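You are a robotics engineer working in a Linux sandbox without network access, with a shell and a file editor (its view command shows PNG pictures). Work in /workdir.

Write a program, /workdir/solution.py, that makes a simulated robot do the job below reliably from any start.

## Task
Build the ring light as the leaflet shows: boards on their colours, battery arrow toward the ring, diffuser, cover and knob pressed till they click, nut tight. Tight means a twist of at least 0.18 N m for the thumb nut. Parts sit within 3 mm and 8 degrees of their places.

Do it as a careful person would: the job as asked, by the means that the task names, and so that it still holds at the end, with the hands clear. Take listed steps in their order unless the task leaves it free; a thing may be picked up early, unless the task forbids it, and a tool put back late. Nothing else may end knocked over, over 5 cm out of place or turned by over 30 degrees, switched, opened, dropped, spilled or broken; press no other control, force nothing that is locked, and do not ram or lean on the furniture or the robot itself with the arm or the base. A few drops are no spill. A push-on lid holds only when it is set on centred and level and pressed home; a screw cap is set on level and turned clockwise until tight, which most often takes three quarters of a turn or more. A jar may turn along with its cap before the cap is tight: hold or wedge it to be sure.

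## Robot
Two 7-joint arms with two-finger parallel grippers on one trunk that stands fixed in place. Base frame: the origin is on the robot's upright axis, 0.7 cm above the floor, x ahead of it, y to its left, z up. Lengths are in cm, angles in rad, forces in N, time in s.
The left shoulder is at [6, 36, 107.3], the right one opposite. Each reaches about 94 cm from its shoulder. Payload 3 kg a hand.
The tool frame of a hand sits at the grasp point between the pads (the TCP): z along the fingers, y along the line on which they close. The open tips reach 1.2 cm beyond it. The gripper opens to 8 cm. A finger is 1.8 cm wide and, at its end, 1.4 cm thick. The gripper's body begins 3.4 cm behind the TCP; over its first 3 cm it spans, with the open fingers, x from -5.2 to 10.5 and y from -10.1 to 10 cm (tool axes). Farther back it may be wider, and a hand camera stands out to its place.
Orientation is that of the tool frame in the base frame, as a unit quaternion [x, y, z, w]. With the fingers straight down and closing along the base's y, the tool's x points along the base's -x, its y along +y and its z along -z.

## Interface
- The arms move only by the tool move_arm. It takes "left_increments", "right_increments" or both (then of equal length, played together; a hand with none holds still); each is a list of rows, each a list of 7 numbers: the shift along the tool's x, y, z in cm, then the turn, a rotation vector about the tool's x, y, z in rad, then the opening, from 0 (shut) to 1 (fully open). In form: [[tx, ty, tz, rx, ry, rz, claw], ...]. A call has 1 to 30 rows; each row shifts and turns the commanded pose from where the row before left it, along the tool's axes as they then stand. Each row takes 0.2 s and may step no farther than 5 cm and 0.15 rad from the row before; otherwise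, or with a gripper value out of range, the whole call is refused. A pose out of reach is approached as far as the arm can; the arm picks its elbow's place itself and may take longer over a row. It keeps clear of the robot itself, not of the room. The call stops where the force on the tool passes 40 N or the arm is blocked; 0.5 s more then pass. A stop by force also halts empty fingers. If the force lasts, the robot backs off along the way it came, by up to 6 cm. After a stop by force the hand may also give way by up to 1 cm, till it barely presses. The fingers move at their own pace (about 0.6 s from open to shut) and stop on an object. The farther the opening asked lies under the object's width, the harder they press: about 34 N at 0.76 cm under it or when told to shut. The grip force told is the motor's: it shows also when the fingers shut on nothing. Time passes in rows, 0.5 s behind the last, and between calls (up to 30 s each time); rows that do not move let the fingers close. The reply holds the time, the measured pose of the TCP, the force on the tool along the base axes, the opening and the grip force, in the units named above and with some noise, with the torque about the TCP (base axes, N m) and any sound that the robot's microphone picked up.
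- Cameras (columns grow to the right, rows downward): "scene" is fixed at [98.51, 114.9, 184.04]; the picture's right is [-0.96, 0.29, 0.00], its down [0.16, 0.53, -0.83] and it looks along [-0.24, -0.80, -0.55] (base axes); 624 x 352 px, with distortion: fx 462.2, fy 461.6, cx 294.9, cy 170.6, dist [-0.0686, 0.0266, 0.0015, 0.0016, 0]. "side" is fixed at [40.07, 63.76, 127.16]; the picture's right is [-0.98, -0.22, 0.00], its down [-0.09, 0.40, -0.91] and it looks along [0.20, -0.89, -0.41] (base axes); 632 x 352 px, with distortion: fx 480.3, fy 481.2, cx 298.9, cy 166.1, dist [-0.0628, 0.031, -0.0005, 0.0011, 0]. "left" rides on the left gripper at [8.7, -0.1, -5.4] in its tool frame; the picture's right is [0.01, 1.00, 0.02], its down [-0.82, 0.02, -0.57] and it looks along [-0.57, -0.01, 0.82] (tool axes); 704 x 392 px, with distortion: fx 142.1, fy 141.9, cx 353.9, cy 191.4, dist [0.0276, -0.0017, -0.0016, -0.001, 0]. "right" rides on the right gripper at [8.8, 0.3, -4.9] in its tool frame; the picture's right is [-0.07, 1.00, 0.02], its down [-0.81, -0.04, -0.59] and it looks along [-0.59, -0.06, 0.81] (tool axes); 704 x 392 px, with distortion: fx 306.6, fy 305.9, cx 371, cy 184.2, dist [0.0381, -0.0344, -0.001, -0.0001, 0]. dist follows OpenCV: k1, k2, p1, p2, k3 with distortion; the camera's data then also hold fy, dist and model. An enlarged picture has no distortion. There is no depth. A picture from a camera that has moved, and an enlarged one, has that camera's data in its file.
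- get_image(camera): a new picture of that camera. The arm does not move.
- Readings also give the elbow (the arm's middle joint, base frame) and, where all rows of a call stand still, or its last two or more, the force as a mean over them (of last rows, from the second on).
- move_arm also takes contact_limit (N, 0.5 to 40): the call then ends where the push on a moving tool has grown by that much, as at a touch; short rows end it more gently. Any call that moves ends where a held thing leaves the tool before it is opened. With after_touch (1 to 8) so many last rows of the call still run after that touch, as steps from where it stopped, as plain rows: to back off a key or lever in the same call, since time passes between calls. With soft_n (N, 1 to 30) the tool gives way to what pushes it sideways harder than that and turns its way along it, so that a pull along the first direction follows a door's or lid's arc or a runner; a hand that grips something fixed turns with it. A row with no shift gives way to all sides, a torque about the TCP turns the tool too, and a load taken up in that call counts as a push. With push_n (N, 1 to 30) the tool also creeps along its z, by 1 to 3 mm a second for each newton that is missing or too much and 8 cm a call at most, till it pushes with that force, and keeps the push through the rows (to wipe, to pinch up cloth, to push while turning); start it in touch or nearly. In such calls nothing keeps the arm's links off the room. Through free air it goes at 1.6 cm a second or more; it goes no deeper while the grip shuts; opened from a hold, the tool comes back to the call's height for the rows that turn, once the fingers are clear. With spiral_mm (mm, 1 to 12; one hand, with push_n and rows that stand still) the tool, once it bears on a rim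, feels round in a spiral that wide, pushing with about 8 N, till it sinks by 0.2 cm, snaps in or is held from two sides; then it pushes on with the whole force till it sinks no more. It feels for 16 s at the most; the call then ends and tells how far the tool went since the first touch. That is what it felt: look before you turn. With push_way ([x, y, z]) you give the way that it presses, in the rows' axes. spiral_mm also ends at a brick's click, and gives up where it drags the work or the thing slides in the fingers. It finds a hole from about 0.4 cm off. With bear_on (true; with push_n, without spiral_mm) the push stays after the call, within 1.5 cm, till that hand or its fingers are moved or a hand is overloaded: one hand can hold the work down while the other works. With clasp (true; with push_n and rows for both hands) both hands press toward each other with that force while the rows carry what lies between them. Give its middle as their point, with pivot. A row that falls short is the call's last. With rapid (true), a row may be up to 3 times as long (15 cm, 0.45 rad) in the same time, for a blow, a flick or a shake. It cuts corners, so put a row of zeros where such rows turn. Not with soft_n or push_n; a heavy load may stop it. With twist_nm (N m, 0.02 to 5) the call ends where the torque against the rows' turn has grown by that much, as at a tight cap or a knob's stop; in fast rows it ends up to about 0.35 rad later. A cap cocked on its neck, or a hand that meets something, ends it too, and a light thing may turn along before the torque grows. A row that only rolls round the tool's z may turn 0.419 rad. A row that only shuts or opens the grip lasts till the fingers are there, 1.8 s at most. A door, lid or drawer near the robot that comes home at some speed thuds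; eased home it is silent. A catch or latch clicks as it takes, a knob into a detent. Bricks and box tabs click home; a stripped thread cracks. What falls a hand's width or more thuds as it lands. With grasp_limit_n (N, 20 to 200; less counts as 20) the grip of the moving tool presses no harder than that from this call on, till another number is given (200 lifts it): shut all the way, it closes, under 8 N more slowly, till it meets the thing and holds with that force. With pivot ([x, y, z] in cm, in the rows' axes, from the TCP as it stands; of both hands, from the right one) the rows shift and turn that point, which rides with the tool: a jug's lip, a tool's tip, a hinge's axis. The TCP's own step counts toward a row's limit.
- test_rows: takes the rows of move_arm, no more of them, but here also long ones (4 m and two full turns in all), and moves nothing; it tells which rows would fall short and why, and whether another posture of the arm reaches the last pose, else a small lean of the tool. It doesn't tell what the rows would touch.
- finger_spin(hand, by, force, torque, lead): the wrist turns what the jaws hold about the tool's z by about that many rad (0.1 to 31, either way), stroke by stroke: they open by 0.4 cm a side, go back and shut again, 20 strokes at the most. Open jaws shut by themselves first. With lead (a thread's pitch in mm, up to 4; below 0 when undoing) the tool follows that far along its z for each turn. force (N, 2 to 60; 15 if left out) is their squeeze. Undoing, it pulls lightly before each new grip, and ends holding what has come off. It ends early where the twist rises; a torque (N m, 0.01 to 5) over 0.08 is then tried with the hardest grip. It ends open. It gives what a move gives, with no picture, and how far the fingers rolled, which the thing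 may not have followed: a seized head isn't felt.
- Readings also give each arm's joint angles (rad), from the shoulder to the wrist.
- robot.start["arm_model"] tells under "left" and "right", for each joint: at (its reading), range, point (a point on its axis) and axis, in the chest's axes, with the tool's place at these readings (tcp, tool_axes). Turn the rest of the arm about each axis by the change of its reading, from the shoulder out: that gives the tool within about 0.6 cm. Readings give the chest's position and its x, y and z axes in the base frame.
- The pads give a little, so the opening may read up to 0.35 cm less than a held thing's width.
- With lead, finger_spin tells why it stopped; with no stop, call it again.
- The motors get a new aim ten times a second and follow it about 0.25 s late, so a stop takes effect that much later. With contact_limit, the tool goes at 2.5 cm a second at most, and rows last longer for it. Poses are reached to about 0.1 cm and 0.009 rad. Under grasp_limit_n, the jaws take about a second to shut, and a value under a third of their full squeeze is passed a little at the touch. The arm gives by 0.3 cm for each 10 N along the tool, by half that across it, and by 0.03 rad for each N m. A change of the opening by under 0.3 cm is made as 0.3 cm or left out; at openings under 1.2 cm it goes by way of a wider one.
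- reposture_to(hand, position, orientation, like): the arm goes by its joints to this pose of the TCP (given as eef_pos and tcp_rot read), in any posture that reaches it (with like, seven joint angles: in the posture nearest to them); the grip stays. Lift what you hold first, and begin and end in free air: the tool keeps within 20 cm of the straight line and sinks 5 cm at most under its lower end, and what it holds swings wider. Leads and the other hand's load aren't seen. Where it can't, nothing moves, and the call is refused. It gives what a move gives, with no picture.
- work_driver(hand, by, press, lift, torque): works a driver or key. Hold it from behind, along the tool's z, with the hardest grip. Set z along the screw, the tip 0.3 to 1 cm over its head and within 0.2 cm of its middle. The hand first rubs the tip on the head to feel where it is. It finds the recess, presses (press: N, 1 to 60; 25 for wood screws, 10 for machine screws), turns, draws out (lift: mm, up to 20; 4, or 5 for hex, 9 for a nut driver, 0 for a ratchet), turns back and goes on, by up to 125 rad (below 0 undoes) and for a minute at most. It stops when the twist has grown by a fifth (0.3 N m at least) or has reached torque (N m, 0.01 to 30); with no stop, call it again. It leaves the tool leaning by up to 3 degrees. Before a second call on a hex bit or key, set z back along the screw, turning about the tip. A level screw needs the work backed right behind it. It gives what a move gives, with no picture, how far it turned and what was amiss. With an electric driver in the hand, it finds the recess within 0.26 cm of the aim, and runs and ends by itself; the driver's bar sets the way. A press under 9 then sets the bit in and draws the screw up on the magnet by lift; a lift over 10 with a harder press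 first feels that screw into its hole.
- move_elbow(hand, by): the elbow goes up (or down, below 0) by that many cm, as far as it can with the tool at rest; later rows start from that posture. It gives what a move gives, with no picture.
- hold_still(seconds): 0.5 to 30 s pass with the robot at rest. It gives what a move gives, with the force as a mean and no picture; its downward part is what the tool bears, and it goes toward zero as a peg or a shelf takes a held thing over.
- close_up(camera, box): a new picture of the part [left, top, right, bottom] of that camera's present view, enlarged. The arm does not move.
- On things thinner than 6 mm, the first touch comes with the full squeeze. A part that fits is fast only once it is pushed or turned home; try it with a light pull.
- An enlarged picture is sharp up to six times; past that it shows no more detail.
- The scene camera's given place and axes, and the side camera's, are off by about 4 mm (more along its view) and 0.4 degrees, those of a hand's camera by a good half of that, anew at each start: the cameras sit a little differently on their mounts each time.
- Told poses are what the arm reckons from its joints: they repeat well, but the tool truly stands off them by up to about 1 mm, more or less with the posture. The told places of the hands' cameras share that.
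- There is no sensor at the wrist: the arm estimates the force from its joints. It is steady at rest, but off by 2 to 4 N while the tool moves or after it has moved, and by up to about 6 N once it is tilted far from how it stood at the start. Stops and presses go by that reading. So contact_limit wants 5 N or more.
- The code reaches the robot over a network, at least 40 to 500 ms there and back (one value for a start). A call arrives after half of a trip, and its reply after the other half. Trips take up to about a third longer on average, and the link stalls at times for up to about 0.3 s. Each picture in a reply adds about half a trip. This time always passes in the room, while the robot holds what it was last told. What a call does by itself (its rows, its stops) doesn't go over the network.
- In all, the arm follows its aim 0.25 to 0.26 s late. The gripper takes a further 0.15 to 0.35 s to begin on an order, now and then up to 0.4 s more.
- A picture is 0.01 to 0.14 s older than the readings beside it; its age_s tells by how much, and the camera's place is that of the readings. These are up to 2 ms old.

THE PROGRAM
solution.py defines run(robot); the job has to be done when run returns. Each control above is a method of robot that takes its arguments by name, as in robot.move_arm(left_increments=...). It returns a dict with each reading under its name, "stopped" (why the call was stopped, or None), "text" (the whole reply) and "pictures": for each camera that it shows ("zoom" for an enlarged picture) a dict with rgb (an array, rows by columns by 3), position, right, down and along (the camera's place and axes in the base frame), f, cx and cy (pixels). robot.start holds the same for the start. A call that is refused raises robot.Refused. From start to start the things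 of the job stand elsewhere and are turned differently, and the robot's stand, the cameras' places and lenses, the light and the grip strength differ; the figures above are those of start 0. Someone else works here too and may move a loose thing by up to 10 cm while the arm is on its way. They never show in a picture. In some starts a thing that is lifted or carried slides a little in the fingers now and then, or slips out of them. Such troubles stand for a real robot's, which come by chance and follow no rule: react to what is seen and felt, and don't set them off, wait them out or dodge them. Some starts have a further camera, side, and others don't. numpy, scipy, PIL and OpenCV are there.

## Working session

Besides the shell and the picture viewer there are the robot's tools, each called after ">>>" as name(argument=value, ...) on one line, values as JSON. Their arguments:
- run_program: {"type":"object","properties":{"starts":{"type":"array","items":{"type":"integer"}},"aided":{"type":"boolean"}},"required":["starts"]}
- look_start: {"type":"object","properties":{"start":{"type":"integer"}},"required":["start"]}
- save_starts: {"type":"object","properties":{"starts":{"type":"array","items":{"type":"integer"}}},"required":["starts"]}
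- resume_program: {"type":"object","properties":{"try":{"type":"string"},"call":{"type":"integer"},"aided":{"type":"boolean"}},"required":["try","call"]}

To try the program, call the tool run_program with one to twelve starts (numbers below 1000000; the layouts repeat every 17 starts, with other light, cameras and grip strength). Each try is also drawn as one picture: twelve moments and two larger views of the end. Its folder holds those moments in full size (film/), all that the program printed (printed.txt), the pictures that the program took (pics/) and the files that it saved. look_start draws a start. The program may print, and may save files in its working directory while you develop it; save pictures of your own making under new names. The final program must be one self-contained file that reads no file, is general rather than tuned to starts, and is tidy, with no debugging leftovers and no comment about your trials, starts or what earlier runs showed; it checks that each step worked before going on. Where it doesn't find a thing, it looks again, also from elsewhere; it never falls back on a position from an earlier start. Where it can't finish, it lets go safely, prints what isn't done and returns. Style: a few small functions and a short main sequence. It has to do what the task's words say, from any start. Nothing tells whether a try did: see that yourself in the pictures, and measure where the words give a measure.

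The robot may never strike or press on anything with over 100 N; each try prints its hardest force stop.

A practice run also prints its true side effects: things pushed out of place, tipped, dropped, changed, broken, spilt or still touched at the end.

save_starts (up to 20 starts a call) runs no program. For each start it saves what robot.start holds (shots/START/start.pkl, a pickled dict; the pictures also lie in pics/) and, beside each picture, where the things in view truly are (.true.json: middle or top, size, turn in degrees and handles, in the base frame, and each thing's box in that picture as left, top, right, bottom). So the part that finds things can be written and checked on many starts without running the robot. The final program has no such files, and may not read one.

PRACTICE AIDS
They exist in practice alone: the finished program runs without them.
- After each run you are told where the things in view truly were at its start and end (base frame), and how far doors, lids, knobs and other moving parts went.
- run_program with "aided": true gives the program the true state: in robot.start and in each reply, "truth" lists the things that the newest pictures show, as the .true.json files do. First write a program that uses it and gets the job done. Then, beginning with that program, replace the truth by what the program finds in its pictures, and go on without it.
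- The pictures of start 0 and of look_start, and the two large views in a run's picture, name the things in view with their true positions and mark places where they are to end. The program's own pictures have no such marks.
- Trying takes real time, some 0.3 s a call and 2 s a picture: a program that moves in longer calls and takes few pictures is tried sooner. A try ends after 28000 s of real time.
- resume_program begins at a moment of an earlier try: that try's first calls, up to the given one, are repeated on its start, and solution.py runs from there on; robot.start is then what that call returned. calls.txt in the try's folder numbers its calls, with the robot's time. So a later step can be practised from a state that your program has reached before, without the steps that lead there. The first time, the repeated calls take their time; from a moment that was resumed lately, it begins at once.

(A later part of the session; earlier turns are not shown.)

```bash
cd /workdir; mkdir -p tools out; cat > tools/summ.py <<'E'
import pickle, json, glob, sys
import numpy as np
for s in range(17):
    d=pickle.load(open(f'shots/{s}/start.pkl','rb'))
    print('== start',s,'L',d['left_eef_pos'],'R',d['right_eef_pos'],{c:(round(p['f']),p['rgb'].shape[:2],p['model']) for c,p in d['pictures'].items()})
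    seen={}
    for f in glob.glob(f'shots/{s}/pics/*.true.json'):
        for t in json.load(open(f))['things']:
            seen[(t['name'],tuple(t.get('centre',t.get('top',[]))))]=t
    for k,t in sorted(seen.items()):
        print('   ',t['name'],t.get('centre'),t.get('size'),t.get('yaw'),t.get('tilt'),t.get('foot_top_z'))
E
python3 tools/summ.py
```

```text
== start 0 L [65.72, 2.06, 103.84] R [39.3, -53.52, 103.35] {'scene': (462, (352, 624), 'radial'), 'right': (307, (392, 704), 'radial'), 'left': (142, (392, 704), 'radial'), 'side': (480, (352, 632), 'radial')}
    battery cover [80.0, -40.5, 76.0] [7.6, 5.1, 2.6] 85.0 0 [74.7, 77.3]
    battery pack [54.9, -41.7, 75.8] [6.3, 3.8, 2.2] 121.0 0 [74.7, 76.9]
    blue light board [55.7, -55.7, 75.6] [14.3, 5.0, 1.8] -120.0 0 [74.7, 76.5]
    blue light board [69.2, -57.7, 75.6] [14.3, 5.0, 1.8] 67.0 0 [74.7, 76.5]
    diffuser ring [72.5, 0.8, 75.8] [22.4, 22.4, 2.3] 27.0 0 [74.7, 77.0]
    dimmer knob [77.7, -49.0, 75.5] [2.3, 2.3, 1.7] -40.0 0 [74.7, 76.3]
    green backdrop board [78.3, -27.6, 74.2] [79.1, 52.6, 0.8] -95.0 0 [73.8, 74.7]
    pair of orange shorts [73.1, 37.9, 93.6] None None None None
    phone cradle [57.0, -11.2, 76.8] [3.0, 9.7, 4.2] -169.0 0 [74.7, 78.9]
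    ring light housing [70.3, -29.4, 76.4] [35.7, 22.4, 3.4] -95.0 0 [74.7, 78.1]
    thumb nut [54.7, -30.6, 75.5] [2.7, 2.7, 1.6] -134.0 0 [74.7, 76.2]
    yellow light board [62.2, -57.7, 75.6] [14.3, 5.0, 1.8] 82.0 0 [74.7, 76.5]
    yellow light board [79.7, -57.5, 75.6] [14.3, 5.0, 1.8] 80.0 0 [74.7, 76.5]
== start 1 L [48.36, 4.77, 100.04] R [46.64, -42.63, 100.58] {'scene': (320, (352, 624), 'radial'), 'right': (174, (392, 704), 'radial'), 'left': (178, (392, 704), 'radial'), 'side': (476, (352, 632), 'radial')}
    battery cover [85.3, -29.6, 76.2] [7.4, 5.0, 2.6] 77.0 0 [74.9, 77.5]
    battery pack [64.4, -36.4, 76.0] [6.2, 3.7, 2.2] 4.0 0 [74.9, 77.1]
    blue light board [64.3, -50.4, 75.8] [14.0, 4.9, 1.8] 98.0 0 [74.9, 76.7]
    blue light board [72.6, -50.1, 75.8] [14.0, 4.9, 1.8] 96.0 0 [74.9, 76.7]
    diffuser ring [70.6, 15.7, 76.0] [21.9, 21.9, 2.3] 95.0 0 [74.9, 77.2]
    dimmer knob [89.7, -34.5, 75.7] [2.3, 2.3, 1.7] -24.0 0 [74.9, 76.6]
    phone cradle [59.7, -1.2, 77.0] [2.9, 9.5, 4.1] -42.0 0 [74.9, 79.0]
    ring light housing [73.9, -18.3, 76.6] [34.9, 21.9, 3.4] -81.0 0 [74.9, 78.3]
    thumb nut [59.1, -23.2, 75.7] [2.7, 2.7, 1.6] -12.0 0 [74.9, 76.5]
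    yellow light board [80.9, -49.1, 75.8] [14.0, 4.9, 1.8] 85.0 0 [74.9, 76.7]
    yellow light board [88.2, -46.5, 75.8] [14.0, 4.9, 1.8] 59.0 0 [74.9, 76.7]
== start 2 L [47.96, 6.61, 101.5] R [41.03, -42.67, 98.58] {'scene': (413, (352, 624), 'radial'), 'right': (222, (392, 704), 'radial'), 'left': (244, (392, 704), 'radial'), 'side': (466, (352, 632), 'radial')}
    battery cover [83.2, -35.3, 76.0] [7.7, 5.1, 2.7] 84.0 0 [74.6, 77.3]
    battery pack [59.7, -39.1, 75.7] [6.4, 3.8, 2.2] -80.0 0 [74.6, 76.9]
    blue light board [58.5, -51.1, 75.5] [14.4, 5.0, 1.8] 81.0 0 [74.6, 76.4]
    blue light board [82.3, -53.0, 75.5] [14.4, 5.0, 1.8] 113.0 0 [74.6, 76.4]
    diffuser ring [76.6, 7.1, 75.8] [22.6, 22.6, 2.3] 16.0 0 [74.6, 77.0]
    dimmer knob [81.3, -43.0, 75.5] [2.3, 2.3, 1.7] 87.0 0 [74.6, 76.3]
    pair of orange shorts [74.0, 39.7, 93.6] None None None None
    phone cradle [61.9, -4.1, 76.8] [3.0, 9.8, 4.3] -149.0 0 [74.6, 78.9]
    ring light housing [72.5, -24.4, 76.4] [36.1, 22.6, 3.5] -100.0 0 [74.6, 78.1]
    thumb nut [60.7, -27.2, 75.4] [2.8, 2.8, 1.6] 35.0 0 [74.6, 76.2]
    yellow light board [67.4, -51.8, 75.5] [14.4, 5.0, 1.8] -113.0 0 [74.6, 76.4]
    yellow light board [73.6, -53.3, 75.5] [14.4, 5.0, 1.8] 73.0 0 [74.6, 76.4]
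== start 3 L [55.71, 3.54, 107.52] R [40.57, -46.79, 105.76] {'scene': (331, (352, 624), 'radial'), 'right': (173, (392, 704), 'radial'), 'left': (280, (392, 704), 'radial'), 'side': (448, (352, 632), 'radial')}
    battery cover [81.5, -38.7, 75.8] [7.8, 5.2, 2.7] 87.0 0 [74.5, 77.2]
    battery pack [57.2, -41.6, 75.6] [6.5, 3.9, 2.3] 97.0 0 [74.5, 76.7]
    blue light board [55.9, -54.7, 75.4] [14.6, 5.1, 1.8] 107.0 0 [74.5, 76.3]
    blue light board [71.4, -55.3, 75.4] [14.6, 5.1, 1.8] 97.0 0 [74.5, 76.3]
    diffuser ring [74.6, 4.1, 75.7] [22.9, 22.9, 2.4] -64.0 0 [74.5, 76.9]
    dimmer knob [82.7, -45.5, 75.3] [2.4, 2.4, 1.7] -89.0 0 [74.5, 76.2]
    pair of orange shorts [71.7, 38.2, 93.4] None None None None
    phone cradle [57.8, -8.6, 76.6] [3.0, 9.9, 4.3] -149.0 0 [74.5, 78.8]
    ring light housing [71.3, -28.2, 76.2] [36.5, 22.9, 3.5] -93.0 0 [74.5, 78.0]
    thumb nut [55.9, -33.2, 75.3] [2.8, 2.8, 1.6] -71.0 0 [74.5, 76.1]
    yellow light board [64.3, -57.2, 75.4] [14.6, 5.1, 1.8] 92.0 0 [74.5, 76.3]
    yellow light board [82.5, -57.0, 75.4] [14.6, 5.1, 1.8] -80.0 0 [74.5, 76.3]
== start 4 L [51.57, -0.43, 98.9] R [42.06, -52.38, 99.38] {'scene': (384, (352, 624), 'radial'), 'right': (233, (392, 704), 'radial'), 'left': (260, (392, 704), 'radial'), 'side': (452, (352, 632), 'radial')}
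    battery cover [81.9, -39.6, 76.0] [6.9, 4.6, 2.4] 69.0 0 [74.8, 77.2]
    battery pack [60.4, -42.8, 75.8] [5.8, 3.5, 2.0] -153.0 0 [74.8, 76.8]
    blue light board [58.3, -56.8, 75.6] [13.0, 4.5, 1.6] -37.0 0 [74.8, 76.4]
    blue light board [82.1, -57.3, 75.6] [13.0, 4.5, 1.6] 79.0 0 [74.8, 76.4]
    diffuser ring [74.1, 4.7, 75.8] [20.3, 20.3, 2.1] -10.0 0 [74.8, 76.9]
    dimmer knob [82.0, -47.2, 75.5] [2.1, 2.1, 1.5] -103.0 0 [74.8, 76.3]
    phone cradle [60.1, -10.1, 76.7] [2.7, 8.8, 3.8] 179.0 0 [74.8, 78.6]
    ring light housing [72.1, -26.2, 76.3] [32.4, 20.3, 3.1] -85.0 0 [74.8, 77.9]
    thumb nut [59.8, -32.6, 75.5] [2.5, 2.5, 1.4] 180.0 0 [74.8, 76.2]
    yellow light board [65.6, -56.7, 75.6] [13.0, 4.5, 1.6] 118.0 0 [74.8, 76.4]
    yellow light board [72.9, -57.0, 75.6] [13.0, 4.5, 1.6] 92.0 0 [74.8, 76.4]
== start 5 L [48.3, 4.68, 103.64] R [38.99, -45.45, 108.39] {'scene': (329, (352, 624), 'radial'), 'right': (150, (392, 704), 'radial'), 'left': (181, (392, 704), 'radial'), 'side': (476, (352, 632), 'radial')}
    battery cover [80.9, -38.2, 76.0] [6.7, 4.4, 2.3] 86.0 0 [74.9, 77.2]
    battery pack [59.3, -39.1, 75.8] [5.5, 3.3, 1.9] -132.0 0 [74.9, 76.8]
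    blue light board [54.4, -55.4, 75.7] [12.5, 4.4, 1.6] 76.0 0 [74.9, 76.4]
    blue light board [79.4, -55.8, 75.7] [12.5, 4.4, 1.6] -54.0 0 [74.9, 76.4]
    diffuser ring [72.9, 7.2, 75.9] [19.6, 19.6, 2.0] -100.0 0 [74.9, 76.9]
    dimmer knob [81.3, -45.7, 75.6] [2.0, 2.0, 1.5] 72.0 0 [74.9, 76.3]
    pair of orange shorts [72.3, 40.0, 93.8] None None None None
    phone cradle [60.0, -5.2, 76.7] [2.6, 8.5, 3.7] -153.0 0 [74.9, 78.6]
    ring light housing [70.4, -27.7, 76.4] [31.2, 19.6, 3.0] -91.0 0 [74.9, 77.9]
    thumb nut [56.8, -28.6, 75.6] [2.4, 2.4, 1.4] -74.0 0 [74.9, 76.3]
    yellow light board [64.7, -56.7, 75.7] [12.5, 4.4, 1.6] -85.0 0 [74.9, 76.4]
    yellow light board [71.9, -55.5, 75.7] [12.5, 4.4, 1.6] -80.0 0 [74.9, 76.4]
== start 6 L [54.18, 10.75, 106.27] R [53.17, -44.59, 106.58] {'scene': (444, (352, 624), 'radial'), 'right': (186, (392, 704), 'radial'), 'left': (258, (392, 704), 'radial'), 'side': (476, (352, 632), 'radial')}
    battery cover [84.3, -27.1, 77.5] [7.0, 4.7, 2.4] 73.0 0 [76.3, 78.7]
    battery pack [66.7, -29.5, 77.3] [5.8, 3.5, 2.0] -19.0 0 [76.3, 78.3]
    blue light board [63.8, -48.5, 77.1] [13.1, 4.6, 1.7] 61.0 0 [76.3, 77.9]
    blue light board [73.3, -48.0, 77.1] [13.1, 4.6, 1.7] -97.0 0 [76.3, 77.9]
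    diffuser ring [75.0, 14.6, 77.3] [20.6, 20.6, 2.1] 75.0 0 [76.3, 78.4]
    dimmer knob [86.6, -34.3, 77.1] [2.1, 2.1, 1.6] 121.0 0 [76.3, 77.8]
    pair of orange shorts [66.9, 48.4, 95.2] None None None None
    phone cradle [61.5, 3.1, 78.2] [2.7, 8.9, 3.9] -31.0 0 [76.3, 80.2]
    ring light housing [76.5, -15.4, 77.9] [32.8, 20.6, 3.2] -97.0 0 [76.3, 79.4]
    thumb nut [64.9, -21.8, 77.0] [2.5, 2.5, 1.5] -86.0 0 [76.3, 77.7]
    yellow light board [79.8, -46.5, 77.1] [13.1, 4.6, 1.7] 92.0 0 [76.3, 77.9]
    yellow light board [88.7, -46.8, 77.1] [13.1, 4.6, 1.7] 126.0 0 [76.3, 77.9]
== start 7 L [67.97, 3.08, 106.33] R [26.67, -72.6, 103.55] {'scene': (444, (352, 624), 'radial'), 'right': (278, (392, 704), 'radial'), 'left': (260, (392, 704), 'radial'), 'side': (476, (352, 632), 'radial')}
    battery cover [85.3, -31.8, 77.5] [7.6, 5.1, 2.7] 88.0 0 [76.2, 78.9]
    battery pack [64.8, -33.8, 77.3] [6.4, 3.8, 2.2] -88.0 0 [76.2, 78.4]
    blue light board [59.2, -49.2, 77.1] [14.4, 5.0, 1.8] -99.0 0 [76.2, 78.0]
    blue light board [76.2, -52.6, 77.1] [14.4, 5.0, 1.8] -95.0 0 [76.2, 78.0]
    diffuser ring [76.2, 12.2, 77.4] [22.5, 22.5, 2.3] -132.0 0 [76.2, 78.5]
    dimmer knob [82.4, -39.7, 77.1] [2.3, 2.3, 1.7] 146.0 0 [76.2, 77.9]
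    green backdrop board [82.9, -18.6, 75.8] [82.0, 51.0, 0.8] -92.0 0 [75.4, 76.2]
    pair of orange shorts [70.1, 45.5, 95.2] None None None None
    phone cradle [62.9, 0.0, 78.3] [3.0, 9.8, 4.2] -42.0 0 [76.2, 80.5]
    ring light housing [75.3, -18.4, 77.9] [35.9, 22.5, 3.4] -84.0 0 [76.2, 79.7]
    ring light leaflet [98.8, -19.1, 88.9] [40.3, 18.5, 25.5] -92.0 0 [76.2, 101.7]
    thumb nut [62.8, -25.9, 77.0] [2.8, 2.8, 1.6] 167.0 0 [76.2, 77.8]
    yellow light board [69.0, -47.8, 77.1] [14.4, 5.0, 1.8] 76.0 0 [76.2, 78.0]
    yellow light board [83.9, -51.3, 77.1] [14.4, 5.0, 1.8] 117.0 0 [76.2, 78.0]
== start 8 L [52.54, 2.65, 103.54] R [48.15, -45.29, 106.34] {'scene': (309, (352, 624), 'radial'), 'right': (251, (392, 704), 'radial'), 'left': (177, (392, 704), 'radial'), 'side': (480, (352, 632), 'radial')}
    battery cover [85.6, -33.4, 77.2] [6.7, 4.5, 2.3] 92.0 0 [76.1, 78.4]
    battery pack [64.7, -35.1, 77.0] [5.6, 3.4, 2.0] 178.0 0 [76.1, 78.0]
    blue light board [72.9, -51.4, 76.8] [12.6, 4.4, 1.6] -89.0 0 [76.1, 77.6]
    blue light board [89.3, -50.1, 76.8] [12.6, 4.4, 1.6] 111.0 0 [76.1, 77.6]
    diffuser ring [75.0, 7.3, 77.1] [19.8, 19.8, 2.1] 57.0 0 [76.1, 78.1]
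    dimmer knob [85.6, -39.0, 76.8] [2.1, 2.1, 1.5] 58.0 0 [76.1, 77.5]
    phone cradle [61.2, -4.8, 77.9] [2.6, 8.6, 3.7] 118.0 0 [76.1, 79.8]
    ring light housing [74.7, -20.7, 77.6] [31.6, 19.8, 3.0] -73.0 0 [76.1, 79.1]
    thumb nut [63.3, -27.9, 76.8] [2.4, 2.4, 1.4] 44.0 0 [76.1, 77.5]
    yellow light board [63.8, -53.3, 76.8] [12.6, 4.4, 1.6] 120.0 0 [76.1, 77.6]
    yellow light board [78.9, -50.9, 76.8] [12.6, 4.4, 1.6] 116.0 0 [76.1, 77.6]
== start 9 L [40.82, 4.27, 105.28] R [45.42, -37.54, 102.84] {'scene': (458, (352, 624), 'radial'), 'right': (227, (392, 704), 'radial'), 'left': (222, (392, 704), 'radial'), 'side': (452, (352, 632), 'radial')}
    battery cover [84.3, -25.5, 77.1] [7.1, 4.7, 2.5] -103.0 0 [75.9, 78.3]
    battery pack [62.9, -29.0, 76.9] [5.9, 3.5, 2.1] 158.0 0 [75.9, 77.9]
    blue light board [61.6, -44.1, 76.7] [13.3, 4.6, 1.7] 82.0 0 [75.9, 77.5]
    blue light board [69.5, -48.4, 76.7] [13.3, 4.6, 1.7] 65.0 0 [75.9, 77.5]
    diffuser ring [75.1, 11.6, 76.9] [20.8, 20.8, 2.2] 123.0 0 [75.9, 78.0]
    dimmer knob [84.4, -35.5, 76.6] [2.2, 2.2, 1.6] 25.0 0 [75.9, 77.4]
    phone cradle [59.9, -0.6, 77.8] [2.8, 9.1, 3.9] -98.0 0 [75.9, 79.8]
    ring light housing [73.0, -17.3, 77.5] [33.3, 20.9, 3.2] -82.0 0 [75.9, 79.1]
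    thumb nut [60.5, -20.9, 76.6] [2.6, 2.6, 1.5] -61.0 0 [75.9, 77.3]
    yellow light board [78.3, -44.6, 76.7] [13.3, 4.6, 1.7] -110.0 0 [75.9, 77.5]
    yellow light board [85.2, -45.1, 76.7] [13.3, 4.6, 1.7] 95.0 0 [75.9, 77.5]
== start 10 L [53.74, 12.13, 109.64] R [41.14, -32.51, 106.78] {'scene': (379, (352, 624), 'radial'), 'right': (183, (392, 704), 'radial'), 'left': (158, (392, 704), 'radial'), 'side': (476, (352, 632), 'radial')}
    battery cover [85.8, -23.7, 77.5] [6.9, 4.6, 2.4] 86.0 0 [76.3, 78.7]
    battery pack [66.8, -27.8, 77.3] [5.7, 3.4, 2.0] 51.0 0 [76.3, 78.3]
    blue light board [72.6, -43.6, 77.1] [12.9, 4.5, 1.6] -78.0 0 [76.3, 77.9]
    blue light board [81.6, -42.7, 77.1] [12.9, 4.5, 1.6] -43.0 0 [76.3, 77.9]
    diffuser ring [72.6, 15.2, 77.4] [20.2, 20.2, 2.1] -35.0 0 [76.3, 78.4]
    dimmer knob [86.7, -31.5, 77.1] [2.1, 2.1, 1.5] 59.0 0 [76.3, 77.8]
    pair of orange shorts [62.6, 52.7, 95.3] None None None None
    phone cradle [58.9, 0.7, 78.2] [2.7, 8.8, 3.8] -160.0 0 [76.3, 80.1]
    ring light housing [74.6, -14.7, 77.9] [32.2, 20.2, 3.1] -76.0 0 [76.3, 79.4]
    thumb nut [63.1, -19.0, 77.0] [2.5, 2.5, 1.4] -106.0 0 [76.3, 77.7]
    yellow light board [62.6, -44.3, 77.1] [12.9, 4.5, 1.6] 86.0 0 [76.3, 77.9]
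    yellow light board [88.2, -40.9, 77.1] [12.9, 4.5, 1.6] 118.0 0 [76.3, 77.9]
== start 11 L [60.42, -1.29, 104.45] R [39.13, -38.21, 109.17] {'scene': (370, (352, 624), 'radial'), 'right': (176, (392, 704), 'radial'), 'left': (160, (392, 704), 'radial'), 'side': (462, (352, 632), 'radial')}
    battery cover [84.2, -35.7, 76.6] [6.7, 4.5, 2.3] 96.0 0 [75.4, 77.8]
    battery pack [62.4, -37.2, 76.4] [5.6, 3.4, 2.0] -128.0 0 [75.4, 77.4]
    blue light board [61.3, -53.6, 76.2] [12.7, 4.4, 1.6] 96.0 0 [75.4, 77.0]
    blue light board [85.0, -51.2, 76.2] [12.7, 4.4, 1.6] 133.0 0 [75.4, 77.0]
    diffuser ring [75.2, 10.4, 76.5] [19.8, 19.8, 2.1] 137.0 0 [75.4, 77.5]
    dimmer knob [83.5, -42.4, 76.2] [2.1, 2.1, 1.5] -25.0 0 [75.4, 76.9]
    green backdrop board [82.4, -20.5, 75.0] [80.7, 50.3, 0.8] -91.0 0 [74.6, 75.4]
    phone cradle [61.7, -1.9, 77.3] [2.6, 8.6, 3.7] -15.0 0 [75.4, 79.2]
    ring light housing [73.7, -20.7, 77.0] [31.7, 19.9, 3.0] -101.0 0 [75.4, 78.5]
    thumb nut [62.6, -26.2, 76.1] [2.4, 2.4, 1.4] 38.0 0 [75.4, 76.8]
    yellow light board [68.8, -53.8, 76.2] [12.7, 4.4, 1.6] 93.0 0 [75.4, 77.0]
    yellow light board [76.7, -53.6, 76.2] [12.7, 4.4, 1.6] 76.0 0 [75.4, 77.0]
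== start 12 L [40.72, 5.78, 109.31] R [25.24, -73.32, 100.0] {'scene': (440, (352, 624), 'radial'), 'right': (196, (392, 704), 'radial'), 'left': (175, (392, 704), 'radial'), 'side': (462, (352, 632), 'radial')}
    battery cover [86.6, -34.4, 77.0] [6.7, 4.5, 2.3] 91.0 0 [75.9, 78.2]
    battery pack [62.8, -39.1, 76.8] [5.6, 3.3, 1.9] 56.0 0 [75.9, 77.8]
    blue light board [61.3, -55.0, 76.7] [12.6, 4.4, 1.6] 78.0 0 [75.9, 77.4]
    blue light board [87.8, -53.5, 76.7] [12.6, 4.4, 1.6] -92.0 0 [75.9, 77.4]
    diffuser ring [75.7, 8.8, 76.9] [19.6, 19.6, 2.0] -54.0 0 [75.9, 77.9]
    dimmer knob [85.7, -44.5, 76.6] [2.0, 2.0, 1.5] 131.0 0 [75.9, 77.3]
    phone cradle [61.7, -6.5, 77.7] [2.6, 8.5, 3.7] 91.0 0 [75.9, 79.6]
    ring light housing [76.9, -21.7, 77.4] [31.4, 19.7, 3.0] -81.0 0 [75.9, 78.9]
    thumb nut [59.8, -27.5, 76.6] [2.4, 2.4, 1.4] -13.0 0 [75.9, 77.3]
    yellow light board [70.6, -53.4, 76.7] [12.6, 4.4, 1.6] -125.0 0 [75.9, 77.4]
    yellow light board [77.8, -56.1, 76.7] [12.6, 4.4, 1.6] -131.0 0 [75.9, 77.4]
== start 13 L [55.59, 2.03, 105.65] R [51.56, -45.16, 103.38] {'scene': (435, (352, 624), 'radial'), 'right': (181, (392, 704), 'radial'), 'left': (187, (392, 704), 'radial'), 'side': (448, (352, 632), 'radial')}
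    battery cover [85.3, -34.1, 75.9] [7.6, 5.1, 2.6] 94.0 0 [74.6, 77.2]
    battery pack [64.3, -34.8, 75.7] [6.3, 3.8, 2.2] 51.0 0 [74.6, 76.8]
    blue light board [77.9, -54.0, 75.5] [14.3, 5.0, 1.8] 82.0 0 [74.6, 76.4]
    blue light board [86.9, -53.3, 75.5] [14.3, 5.0, 1.8] 123.0 0 [74.6, 76.4]
    diffuser ring [75.2, 10.9, 75.7] [22.3, 22.3, 2.3] 108.0 0 [74.6, 76.9]
    dimmer knob [85.3, -43.1, 75.4] [2.3, 2.3, 1.7] 136.0 0 [74.6, 76.2]
    phone cradle [61.3, -2.6, 76.7] [3.0, 9.7, 4.2] 145.0 0 [74.6, 78.8]
    ring light housing [74.6, -22.6, 76.3] [35.6, 22.4, 3.4] -88.0 0 [74.6, 78.0]
    thumb nut [62.2, -28.3, 75.4] [2.7, 2.7, 1.6] 128.0 0 [74.6, 76.1]
    yellow light board [62.1, -54.9, 75.5] [14.3, 5.0, 1.8] -84.0 0 [74.6, 76.4]
    yellow light board [70.0, -53.0, 75.5] [14.3, 5.0, 1.8] -64.0 0 [74.6, 76.4]
== start 14 L [40.62, 5.93, 105.12] R [53.76, -40.08, 105.35] {'scene': (449, (352, 624), 'radial'), 'right': (184, (392, 704), 'radial'), 'left': (156, (392, 704), 'radial'), 'side': (471, (352, 632), 'radial')}
    battery cover [83.8, -33.4, 77.1] [6.7, 4.5, 2.3] -85.0 0 [75.9, 78.3]
    battery pack [61.3, -40.3, 76.9] [5.6, 3.4, 2.0] -36.0 0 [75.9, 77.9]
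    blue light board [69.3, -55.0, 76.7] [12.6, 4.4, 1.6] -92.0 0 [75.9, 77.5]
    blue light board [78.7, -51.5, 76.7] [12.6, 4.4, 1.6] 92.0 0 [75.9, 77.5]
    diffuser ring [74.6, 10.4, 77.0] [19.7, 19.7, 2.1] -2.0 0 [75.9, 78.0]
    dimmer knob [84.7, -40.7, 76.7] [2.1, 2.1, 1.5] -43.0 0 [75.9, 77.4]
    phone cradle [59.8, -6.7, 77.8] [2.6, 8.6, 3.7] 77.0 0 [75.9, 79.7]
    ring light housing [73.5, -21.3, 77.5] [31.5, 19.8, 3.0] -82.0 0 [75.9, 79.0]
    thumb nut [61.6, -28.5, 76.6] [2.4, 2.4, 1.4] -115.0 0 [75.9, 77.3]
    yellow light board [62.5, -54.4, 76.7] [12.6, 4.4, 1.6] 93.0 0 [75.9, 77.5]
    yellow light board [85.9, -51.4, 76.7] [12.6, 4.4, 1.6] -86.0 0 [75.9, 77.5]
== start 15 L [48.48, 1.46, 102.34] R [39.92, -34.81, 109.06] {'scene': (444, (352, 624), 'radial'), 'right': (235, (392, 704), 'radial'), 'left': (136, (392, 704), 'radial'), 'side': (462, (352, 632), 'radial')}
    battery cover [87.1, -33.9, 77.6] [7.5, 5.0, 2.6] 91.0 0 [76.3, 78.9]
    battery pack [62.9, -35.7, 77.4] [6.3, 3.8, 2.2] 45.0 0 [76.3, 78.5]
    blue light board [80.2, -53.0, 77.2] [14.1, 4.9, 1.8] -75.0 0 [76.3, 78.1]
    blue light board [88.7, -54.0, 77.2] [14.1, 4.9, 1.8] 132.0 0 [76.3, 78.1]
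    diffuser ring [77.1, 7.2, 77.4] [22.1, 22.1, 2.3] -137.0 0 [76.3, 78.6]
    dimmer knob [85.8, -43.5, 77.1] [2.3, 2.3, 1.7] -138.0 0 [76.3, 78.0]
    phone cradle [61.3, -3.1, 78.4] [2.9, 9.6, 4.2] 172.0 0 [76.3, 80.5]
    ring light housing [74.7, -25.8, 78.0] [35.2, 22.1, 3.4] -78.0 0 [76.3, 79.7]
    thumb nut [61.0, -29.9, 77.1] [2.7, 2.7, 1.6] 162.0 0 [76.3, 77.9]
    yellow light board [63.3, -52.5, 77.2] [14.1, 4.9, 1.8] 83.0 0 [76.3, 78.1]
    yellow light board [69.8, -53.7, 77.2] [14.1, 4.9, 1.8] -95.0 0 [76.3, 78.1]
== start 16 L [58.35, 2.89, 103.11] R [50.99, -37.35, 107.94] {'scene': (426, (352, 624), 'radial'), 'right': (244, (392, 704), 'radial'), 'left': (244, (392, 704), 'radial'), 'side': (471, (352, 632), 'radial')}
    battery cover [84.2, -34.3, 75.7] [7.0, 4.7, 2.4] 76.0 0 [74.5, 76.9]
    battery pack [61.7, -38.2, 75.5] [5.8, 3.5, 2.0] 26.0 0 [74.5, 76.5]
    blue light board [63.3, -53.9, 75.3] [13.2, 4.6, 1.7] -57.0 0 [74.5, 76.2]
    blue light board [78.7, -51.3, 75.3] [13.2, 4.6, 1.7] -97.0 0 [74.5, 76.2]
    diffuser ring [72.7, 10.5, 75.6] [20.6, 20.6, 2.1] -62.0 0 [74.5, 76.6]
    dimmer knob [87.8, -39.9, 75.3] [2.1, 2.1, 1.6] 48.0 0 [74.5, 76.1]
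    green backdrop board [82.2, -19.1, 74.1] [83.7, 53.7, 0.9] -88.0 0 [73.6, 74.5]
    pair of orange shorts [68.3, 45.1, 93.5] None None None None
    phone cradle [59.4, -4.9, 76.4] [2.7, 9.0, 3.9] -114.0 0 [74.5, 78.4]
    ring light housing [74.2, -20.8, 76.1] [32.9, 20.6, 3.2] -96.0 0 [74.5, 77.7]
    thumb nut [59.0, -25.4, 75.2] [2.5, 2.5, 1.5] -10.0 0 [74.5, 76.0]
    yellow light board [71.0, -53.1, 75.3] [13.2, 4.6, 1.7] -84.0 0 [74.5, 76.2]
    yellow light board [87.5, -53.5, 75.3] [13.2, 4.6, 1.7] 78.0 0 [74.5, 76.2]
```

```bash
cd /workdir; cat > tools/mont.py <<'E'
import sys, cv2, numpy as np
def mont(files,out,cols=3,w=660):
    ims=[]
    for f in files:
        im=cv2.imread(f) if isinstance(f,str) else f
        if im is None: im=np.zeros((352,624,3),np.uint8)
        im=cv2.resize(im,(w,int(im.shape[0]*w/im.shape[1])),interpolation=cv2.INTER_AREA if w<im.shape[1] else cv2.INTER_CUBIC)
        if isinstance(f,str): cv2.putText(im,f[-40:],(3,14),0,0.45,(0,255,255),1)
        ims.append(im)
    h=max(i.shape[0] for i in ims)
    ims=[np.pad(i,((0,h-i.shape[0]),(0,0),(0,0))) for i in ims]
    while len(ims)%cols: ims.append(np.zeros_like(ims[0]))
    cv2.imwrite(out,np.vstack([np.hstack(ims[i:i+cols]) for i in range(0,len(ims),cols)]))
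if __name__=='__main__':
    mont(sys.argv[4:],sys.argv[1],int(sys.argv[2]),int(sys.argv[3]))
E
python3 tools/mont.py out/m_scene.png 3 624 $(for i in 1 2 3 4 5 6 7 8 9; do echo shots/$i/pics/000_scene.png; done)
python3 tools/mont.py out/m_right.png 3 660 $(for i in 0 1 2 3 4 5 6 7 8; do echo shots/$i/pics/000_right.png; done)
```

```text
(no output)
```

View /workdir/out/m_scene.png

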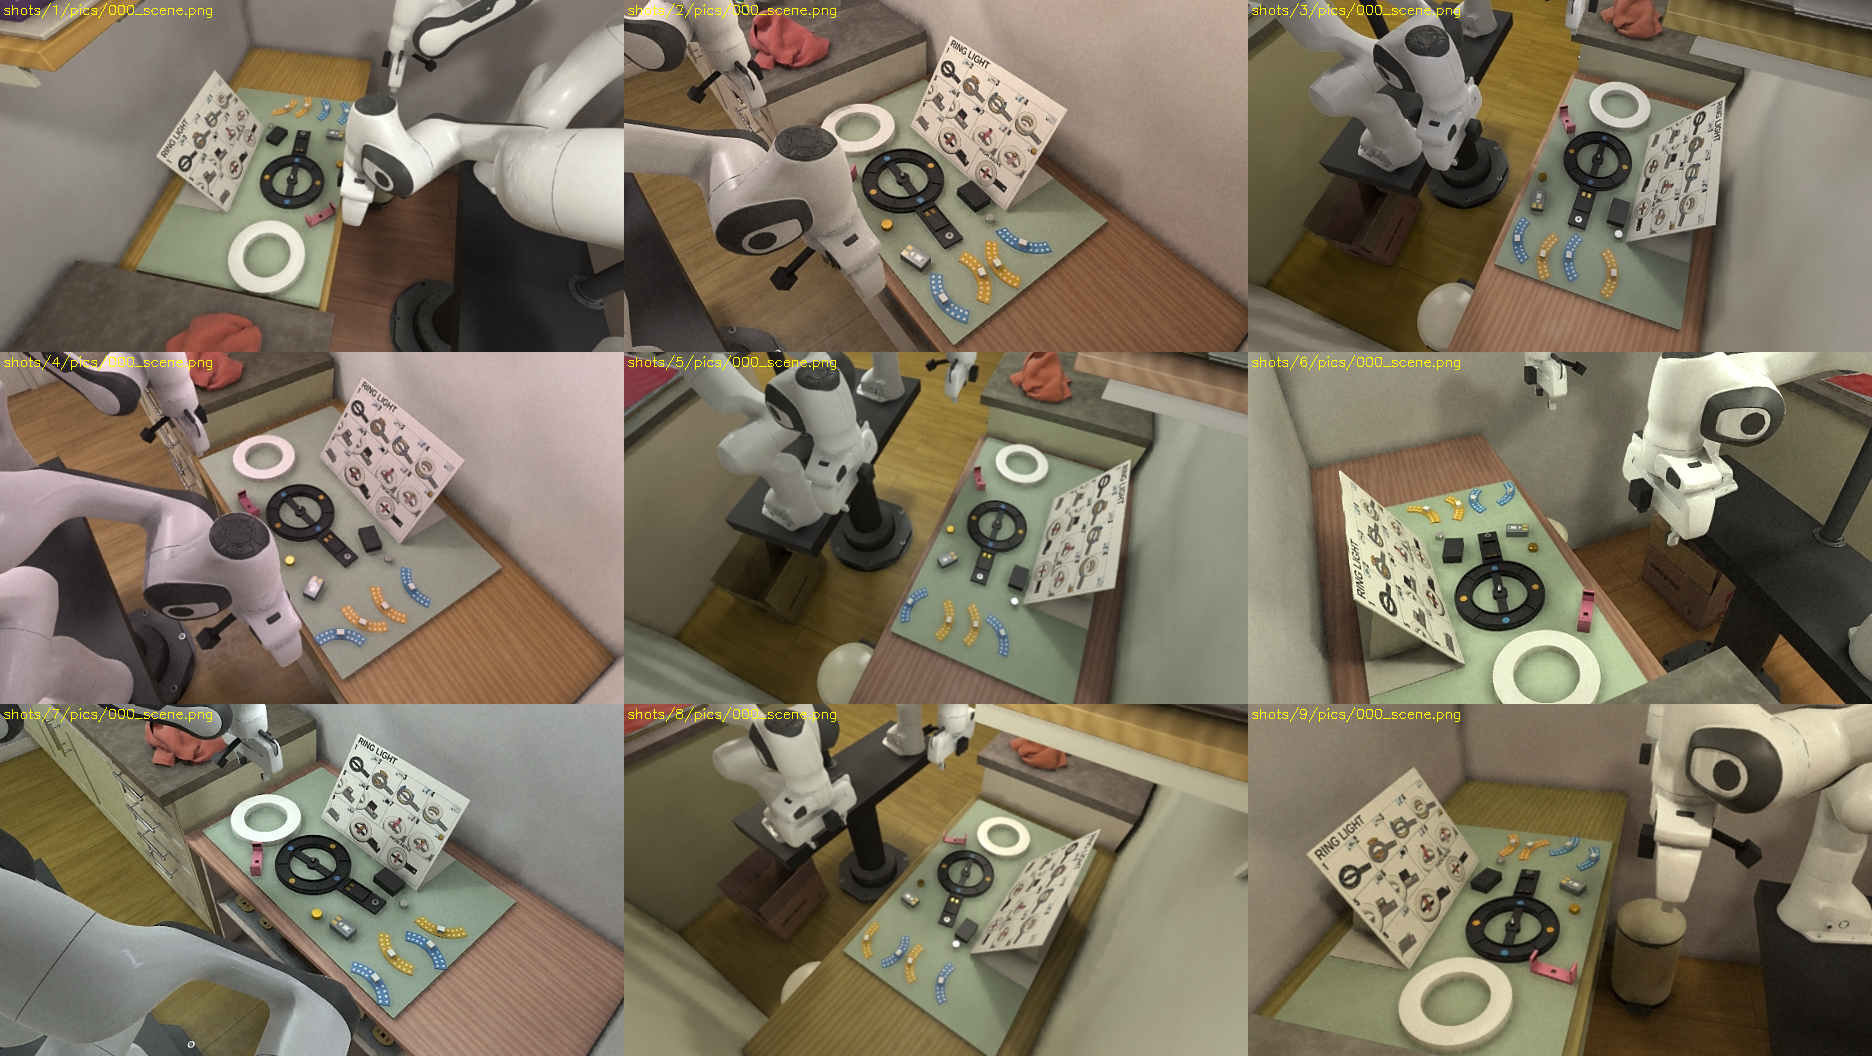

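View /workdir/out/m_right.png

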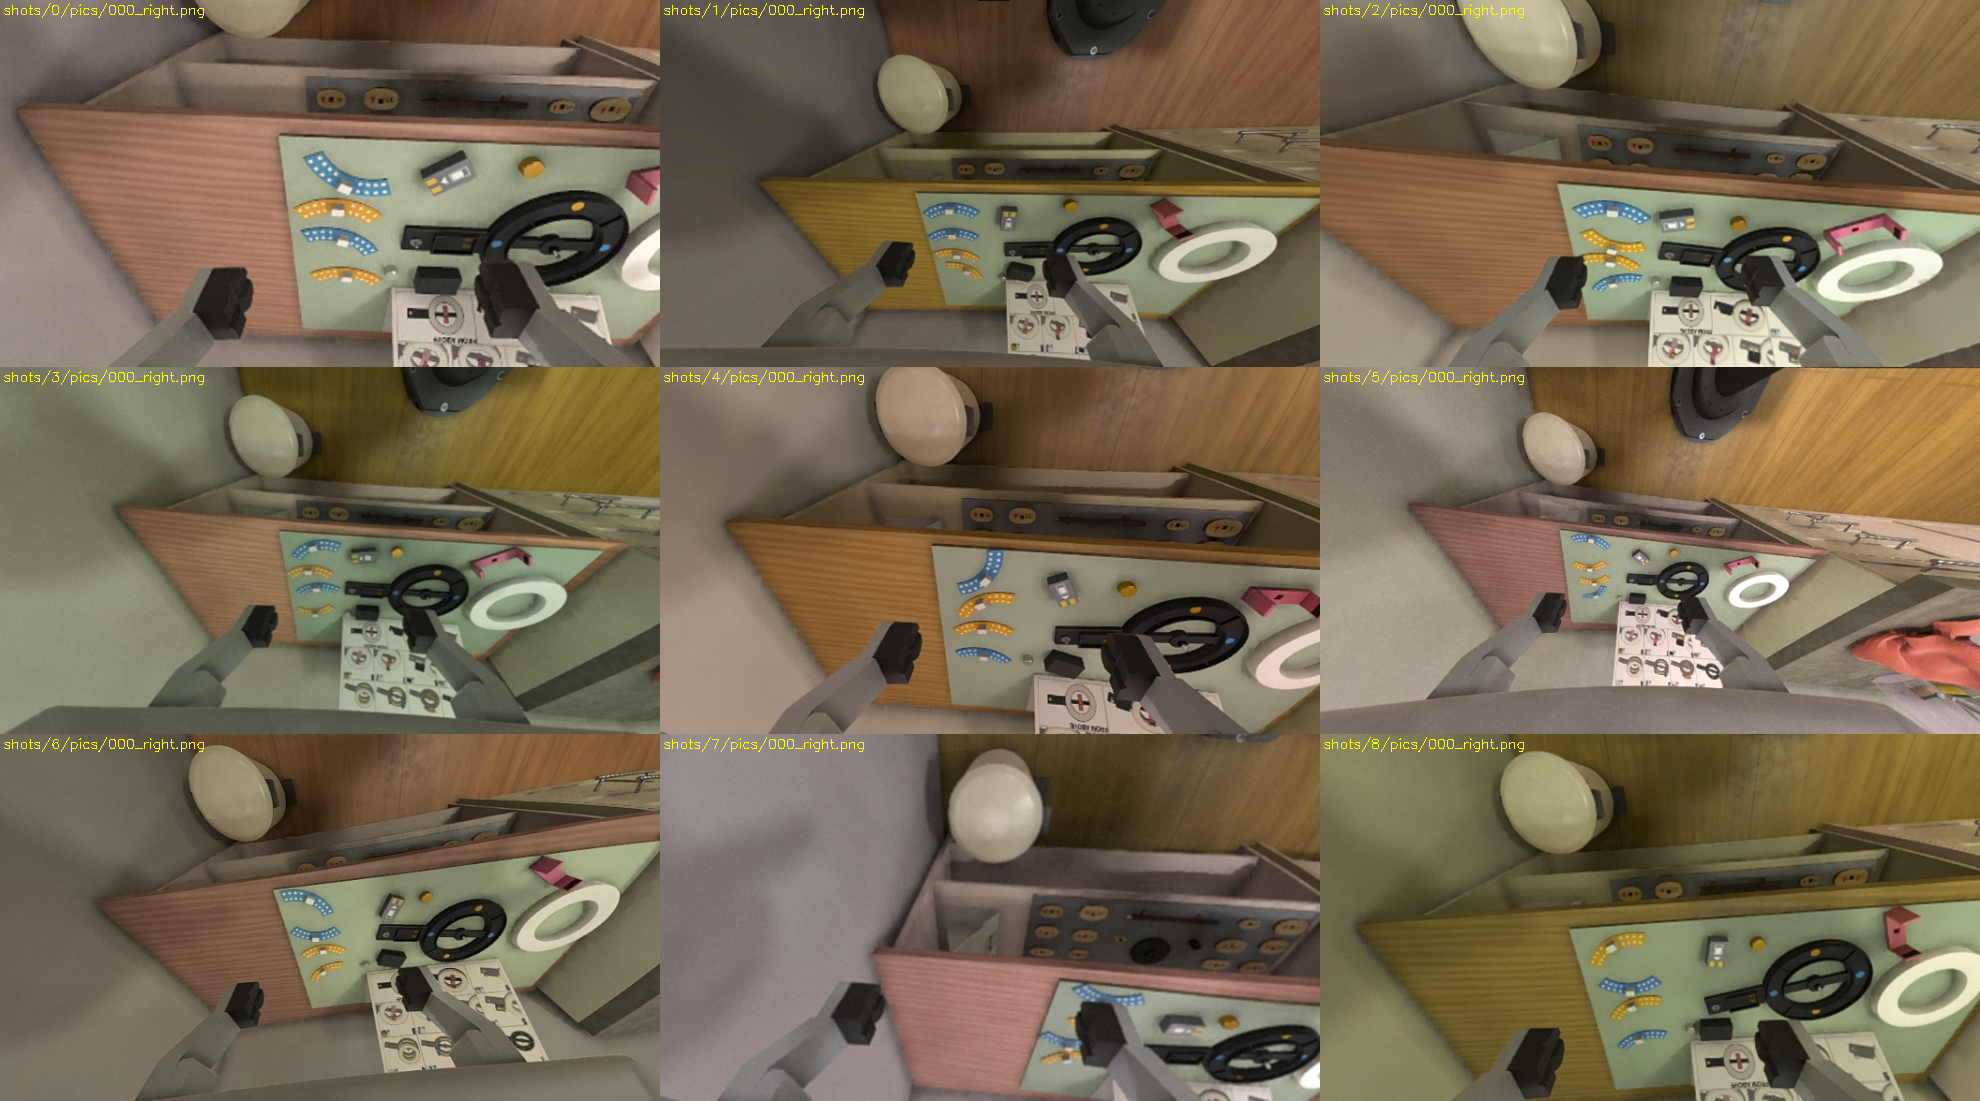

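```bash
cd /workdir; cat > tools/lib0.py <<'E'
import numpy as np, pickle, cv2, json
from scipy.spatial.transform import Rotation as Rot

def down(yaw_deg, pitch_deg=0.0):
    """fingers down; yaw 0: tool x = -base x. pitch>0 : tilts about tool y"""
    return Rot.from_euler('z', yaw_deg, degrees=True) * Rot.from_quat([0,1,0,0]) * Rot.from_euler('y', pitch_deg, degrees=True)

class Bot:
    def __init__(s, robot):
        s.r = robot; s.last = robot.start
    def pose(s, h):
        return np.array(s.last[h+'_eef_pos'],float), Rot.from_quat(s.last[h+'_tcp_rot'])
    def rows(s, h, p1, R1, claw, step=4.0, turn=0.14):
        p0,R0 = s.pose(h)
        p1=np.array(p1,float)
        rv=(R0.inv()*R1).as_rotvec()
        n=int(max(1,np.ceil(np.linalg.norm(p1-p0)/step),np.ceil(np.linalg.norm(rv)/turn)))
        rows=[];R=R0
        for i in range(n):
            rows.append([*R.inv().apply((p1-p0)/n),*(rv/n),claw]); R=R*Rot.from_rotvec(rv/n)
        return [[float(x) for x in r] for r in rows]
    def go(s,h,p1,R1,claw=1.0,step=4.0,turn=0.14,**kw):
        rows=s.rows(h,p1,R1,claw,step,turn)
        for i in range(0,len(rows),30):
            s.last=s.r.move_arm(**{h+'_increments':rows[i:i+30]},**kw)
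            if s.last['stopped']: break
        return s.last

def proj(pic,P):
    P=np.atleast_2d(P)-pic['position']
    x=P@pic['right']/(P@pic['along']); y=P@pic['down']/(P@pic['along'])
    if 'dist' in pic:
        k1,k2,p1,p2,k3=pic['dist']; r2=x*x+y*y; g=1+k1*r2+k2*r2*r2+k3*r2**3
        x,y=x*g+2*p1*x*y+p2*(r2+2*x*x), y*g+p1*(r2+2*y*y)+2*p2*x*y
    return np.c_[pic['cx']+pic['f']*x,pic['cy']+pic.get('fy',pic['f'])*y]
E
cat tools/lib0.py > solution.py; cat >> solution.py <<'E'

def run(robot):
    b=Bot(robot)
    print(robot.start.keys())
    print(robot.start.get('truth'))
    print([m for m in dir(robot) if not m.startswith('_')])
    r=robot.close_up(camera='scene',box=[315,25,475,195])
    print(r['text']); print({k:(v if k!='rgb' else v.shape) for k,v in r['pictures']['zoom'].items()}, r['pictures'].keys())
    r=b.go('left',[50,25,110],down(0))
    print(r['text'], r['pictures'].keys())
    # camera faces the leaflet
    r=b.go('right',[66,-19,108],down(0,-25))
    print(r['text'], r['pictures'].keys())
    r=robot.get_image(camera='right'); print(r['text'])
    pic=r['pictures']['right']
    uv=proj(pic,[[90,-40,76],[90,2,76],[103,-40,102],[103,2,102]])
    print(uv)
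    l,t=uv.min(0); rr,bb=uv.max(0)
    l=max(l,0);t=max(t,0);rr=min(rr,704);bb=min(bb,392)
    for i in range(2):
        for j in range(3):
            box=[l+(rr-l)*i/2-5,t+(bb-t)*j/3-5,l+(rr-l)*(i+1)/2+5,t+(bb-t)*(j+1)/3+5]
            r=robot.close_up(camera='right',box=[int(x) for x in box])
            print(box,{k:(v if k!='rgb' else v.shape) for k,v in r['pictures']['zoom'].items()})
E
```

```text
(no output)
```

>>> run_program(starts=[7], aided=true)

```text
start 7: the program ran to its end; ended at 7 s after 10 calls; force stops 0; side effects: none; picture: runs/002_start7/film.png
truly, at the start (base frame, cm): ring light housing middle [75.3, -18.4, 77.9], turned -84.0 degrees; yellow light board middle [69.0, -47.8, 77.1], turned 76.0 degrees; blue light board middle [59.2, -49.2, 77.1], turned -99.0 degrees; yellow light board middle [83.9, -51.3, 77.1], turned 117.0 degrees; blue light board middle [76.2, -52.6, 77.1], turned -95.0 degrees; battery pack middle [64.8, -33.8, 77.3], turned -88.0 degrees; phone cradle middle [62.9, 0.0, 78.3], turned -42.0 degrees; battery cover middle [85.3, -31.8, 77.5], turned 88.0 degrees; diffuser ring middle [76.2, 12.2, 77.4], turned -132.0 degrees; thumb nut middle [62.8, -25.9, 77.0], turned 167.0 degrees; dimmer knob middle [82.4, -39.7, 77.1], turned 146.0 degrees; green backdrop board middle [82.9, -18.6, 75.8], turned -92.0 degrees; ring light leaflet middle [98.8, -19.1, 88.9], turned -92.0 degrees; pair of orange shorts middle [70.1, 45.5, 95.2], its own corners (two of the hem, then the upper outer ends) [[65.9, 46.5, 92.0], [66.3, 34.6, 92.0], [77.2, 33.6, 92.3], [79.7, 47.7, 92.1]], the middle of its top edge [72.3, 37.8, 92.0], 18% lying open
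truly, at the end (base frame, cm): ring light housing middle [75.3, -18.4, 77.9], turned -84.0 degrees; yellow light board middle [69.0, -47.8, 77.1], turned 76.0 degrees; blue light board middle [59.2, -49.2, 77.1], turned -99.0 degrees; yellow light board middle [83.9, -51.3, 77.1], turned 117.0 degrees; blue light board middle [76.2, -52.6, 77.1], turned -95.0 degrees; battery pack middle [64.8, -33.8, 77.3], turned -88.0 degrees; phone cradle middle [62.9, 0.0, 78.3], turned -42.0 degrees; battery cover middle [85.3, -31.8, 77.5], turned 88.0 degrees; diffuser ring middle [76.2, 12.2, 77.4], turned -132.0 degrees; thumb nut middle [62.8, -25.9, 77.0], turned 167.0 degrees; dimmer knob middle [82.4, -39.7, 77.1], turned 146.0 degrees; pair of orange shorts middle [70.1, 45.5, 95.2], its own corners (two of the hem, then the upper outer ends) [[65.9, 46.5, 92.0], [66.3, 34.6, 92.0], [77.2, 33.6, 92.3], [79.7, 47.7, 92.1]], the middle of its top edge [72.3, 37.8, 92.0], 18% lying open; green backdrop board middle [82.9, -18.6, 75.8], turned -92.0 degrees; ring light leaflet middle [98.8, -19.1, 88.9], turned -92.0 degrees
s: [[1.0, 0.0001, -0.0001], [-0.0001, 1.0, 0.0001], [0.0001, -0.0001, 1.0]] dict_keys([])
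taken
[[226.89067433 107.03962372]
 [488.35757478 121.39618765]
 [215.01278167 284.722755  ]
 [475.774491   305.99247178]]
[np.float64(210.01278167488863), np.float64(102.0396237152891), np.float64(356.6851782285872), np.float64(178.35723973826722)] {'position': array([ 55.57, -18.41, 108.77]), 'right': array([ 0.0049,  0.997 , -0.0775]), 'down': array([0.4465, 0.0672, 0.8923]), 'along': array([ 0.8948, -0.039 , -0.4448]), 'f': 1358.2, 'cx': 634.4, 'cy': 489.4, 'age_s': 0.041, 'rgb': (390, 704, 3)}
[np.float64(210.01278167488863), np.float64(168.35723973826722), np.float64(356.6851782285872), np.float64(244.67485576124534)] {'position': array([ 55.58, -18.43, 108.76]), 'right': array([ 0.0048,  0.997 , -0.0775]), 'down': array([0.4465, 0.0671, 0.8922]), 'along': array([ 0.8948, -0.0388, -0.4449]), 'f': 1356.9, 'cx': 634.5, 'cy': 170.7, 'age_s': 0.041, 'rgb': (390, 704, 3)}
[np.float64(210.01278167488863), np.float64(234.67485576124534), np.float64(356.6851782285872), np.float64(310.9924717842235)] {'position': array([ 55.57, -18.44, 108.77]), 'right': array([ 0.0048,  0.997 , -0.0774]), 'down': array([0.4464, 0.0671, 0.8923]), 'along': array([ 0.8949, -0.0388, -0.4447]), 'f': 1358.2, 'cx': 634.4, 'cy': -147.3, 'age_s': 0.031, 'rgb': (390, 704, 3)}
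[np.float64(346.6851782285872), np.float64(102.0396237152891), np.float64(493.3575747822857), np.float64(178.35723973826722)] {'position': array([ 55.57, -18.44, 108.76]), 'right': array([ 0.0047,  0.997 , -0.0775]), 'down': array([0.4464, 0.0672, 0.8923]), 'along': array([ 0.8949, -0.0388, -0.4447]), 'f': 1352.6, 'cx': -20.7, 'cy': 488.2, 'age_s': 0.032, 'rgb': (390, 704, 3)}
[np.float64(346.6851782285872), np.float64(168.35723973826722), np.float64(493.3575747822857), np.float64(244.67485576124534)] {'position': array([ 55.57, -18.44, 108.76]), 'right': array([ 0.0047,  0.997 , -0.0775]), 'down': array([0.4464, 0.0672, 0.8923]), 'along': array([ 0.8949, -0.0388, -0.4447]), 'f': 1352.6, 'cx': -20.7, 'cy': 170.8, 'age_s': 0.022, 'rgb': (390, 704, 3)}
[np.float64(346.6851782285872), np.float64(234.67485576124534), np.float64(493.3575747822857), np.float64(310.9924717842235)] {'position': array([ 55.57, -18.45, 108.76]), 'right': array([ 0.0047,  0.997 , -0.0775]), 'down': array([0.4463, 0.0672, 0.8923]), 'along': array([ 0.8949, -0.0388, -0.4447]), 'f': 1354.0, 'cx': -20.7, 'cy': -146.2, 'age_s': 0.045, 'rgb': (390, 704, 3)}
```

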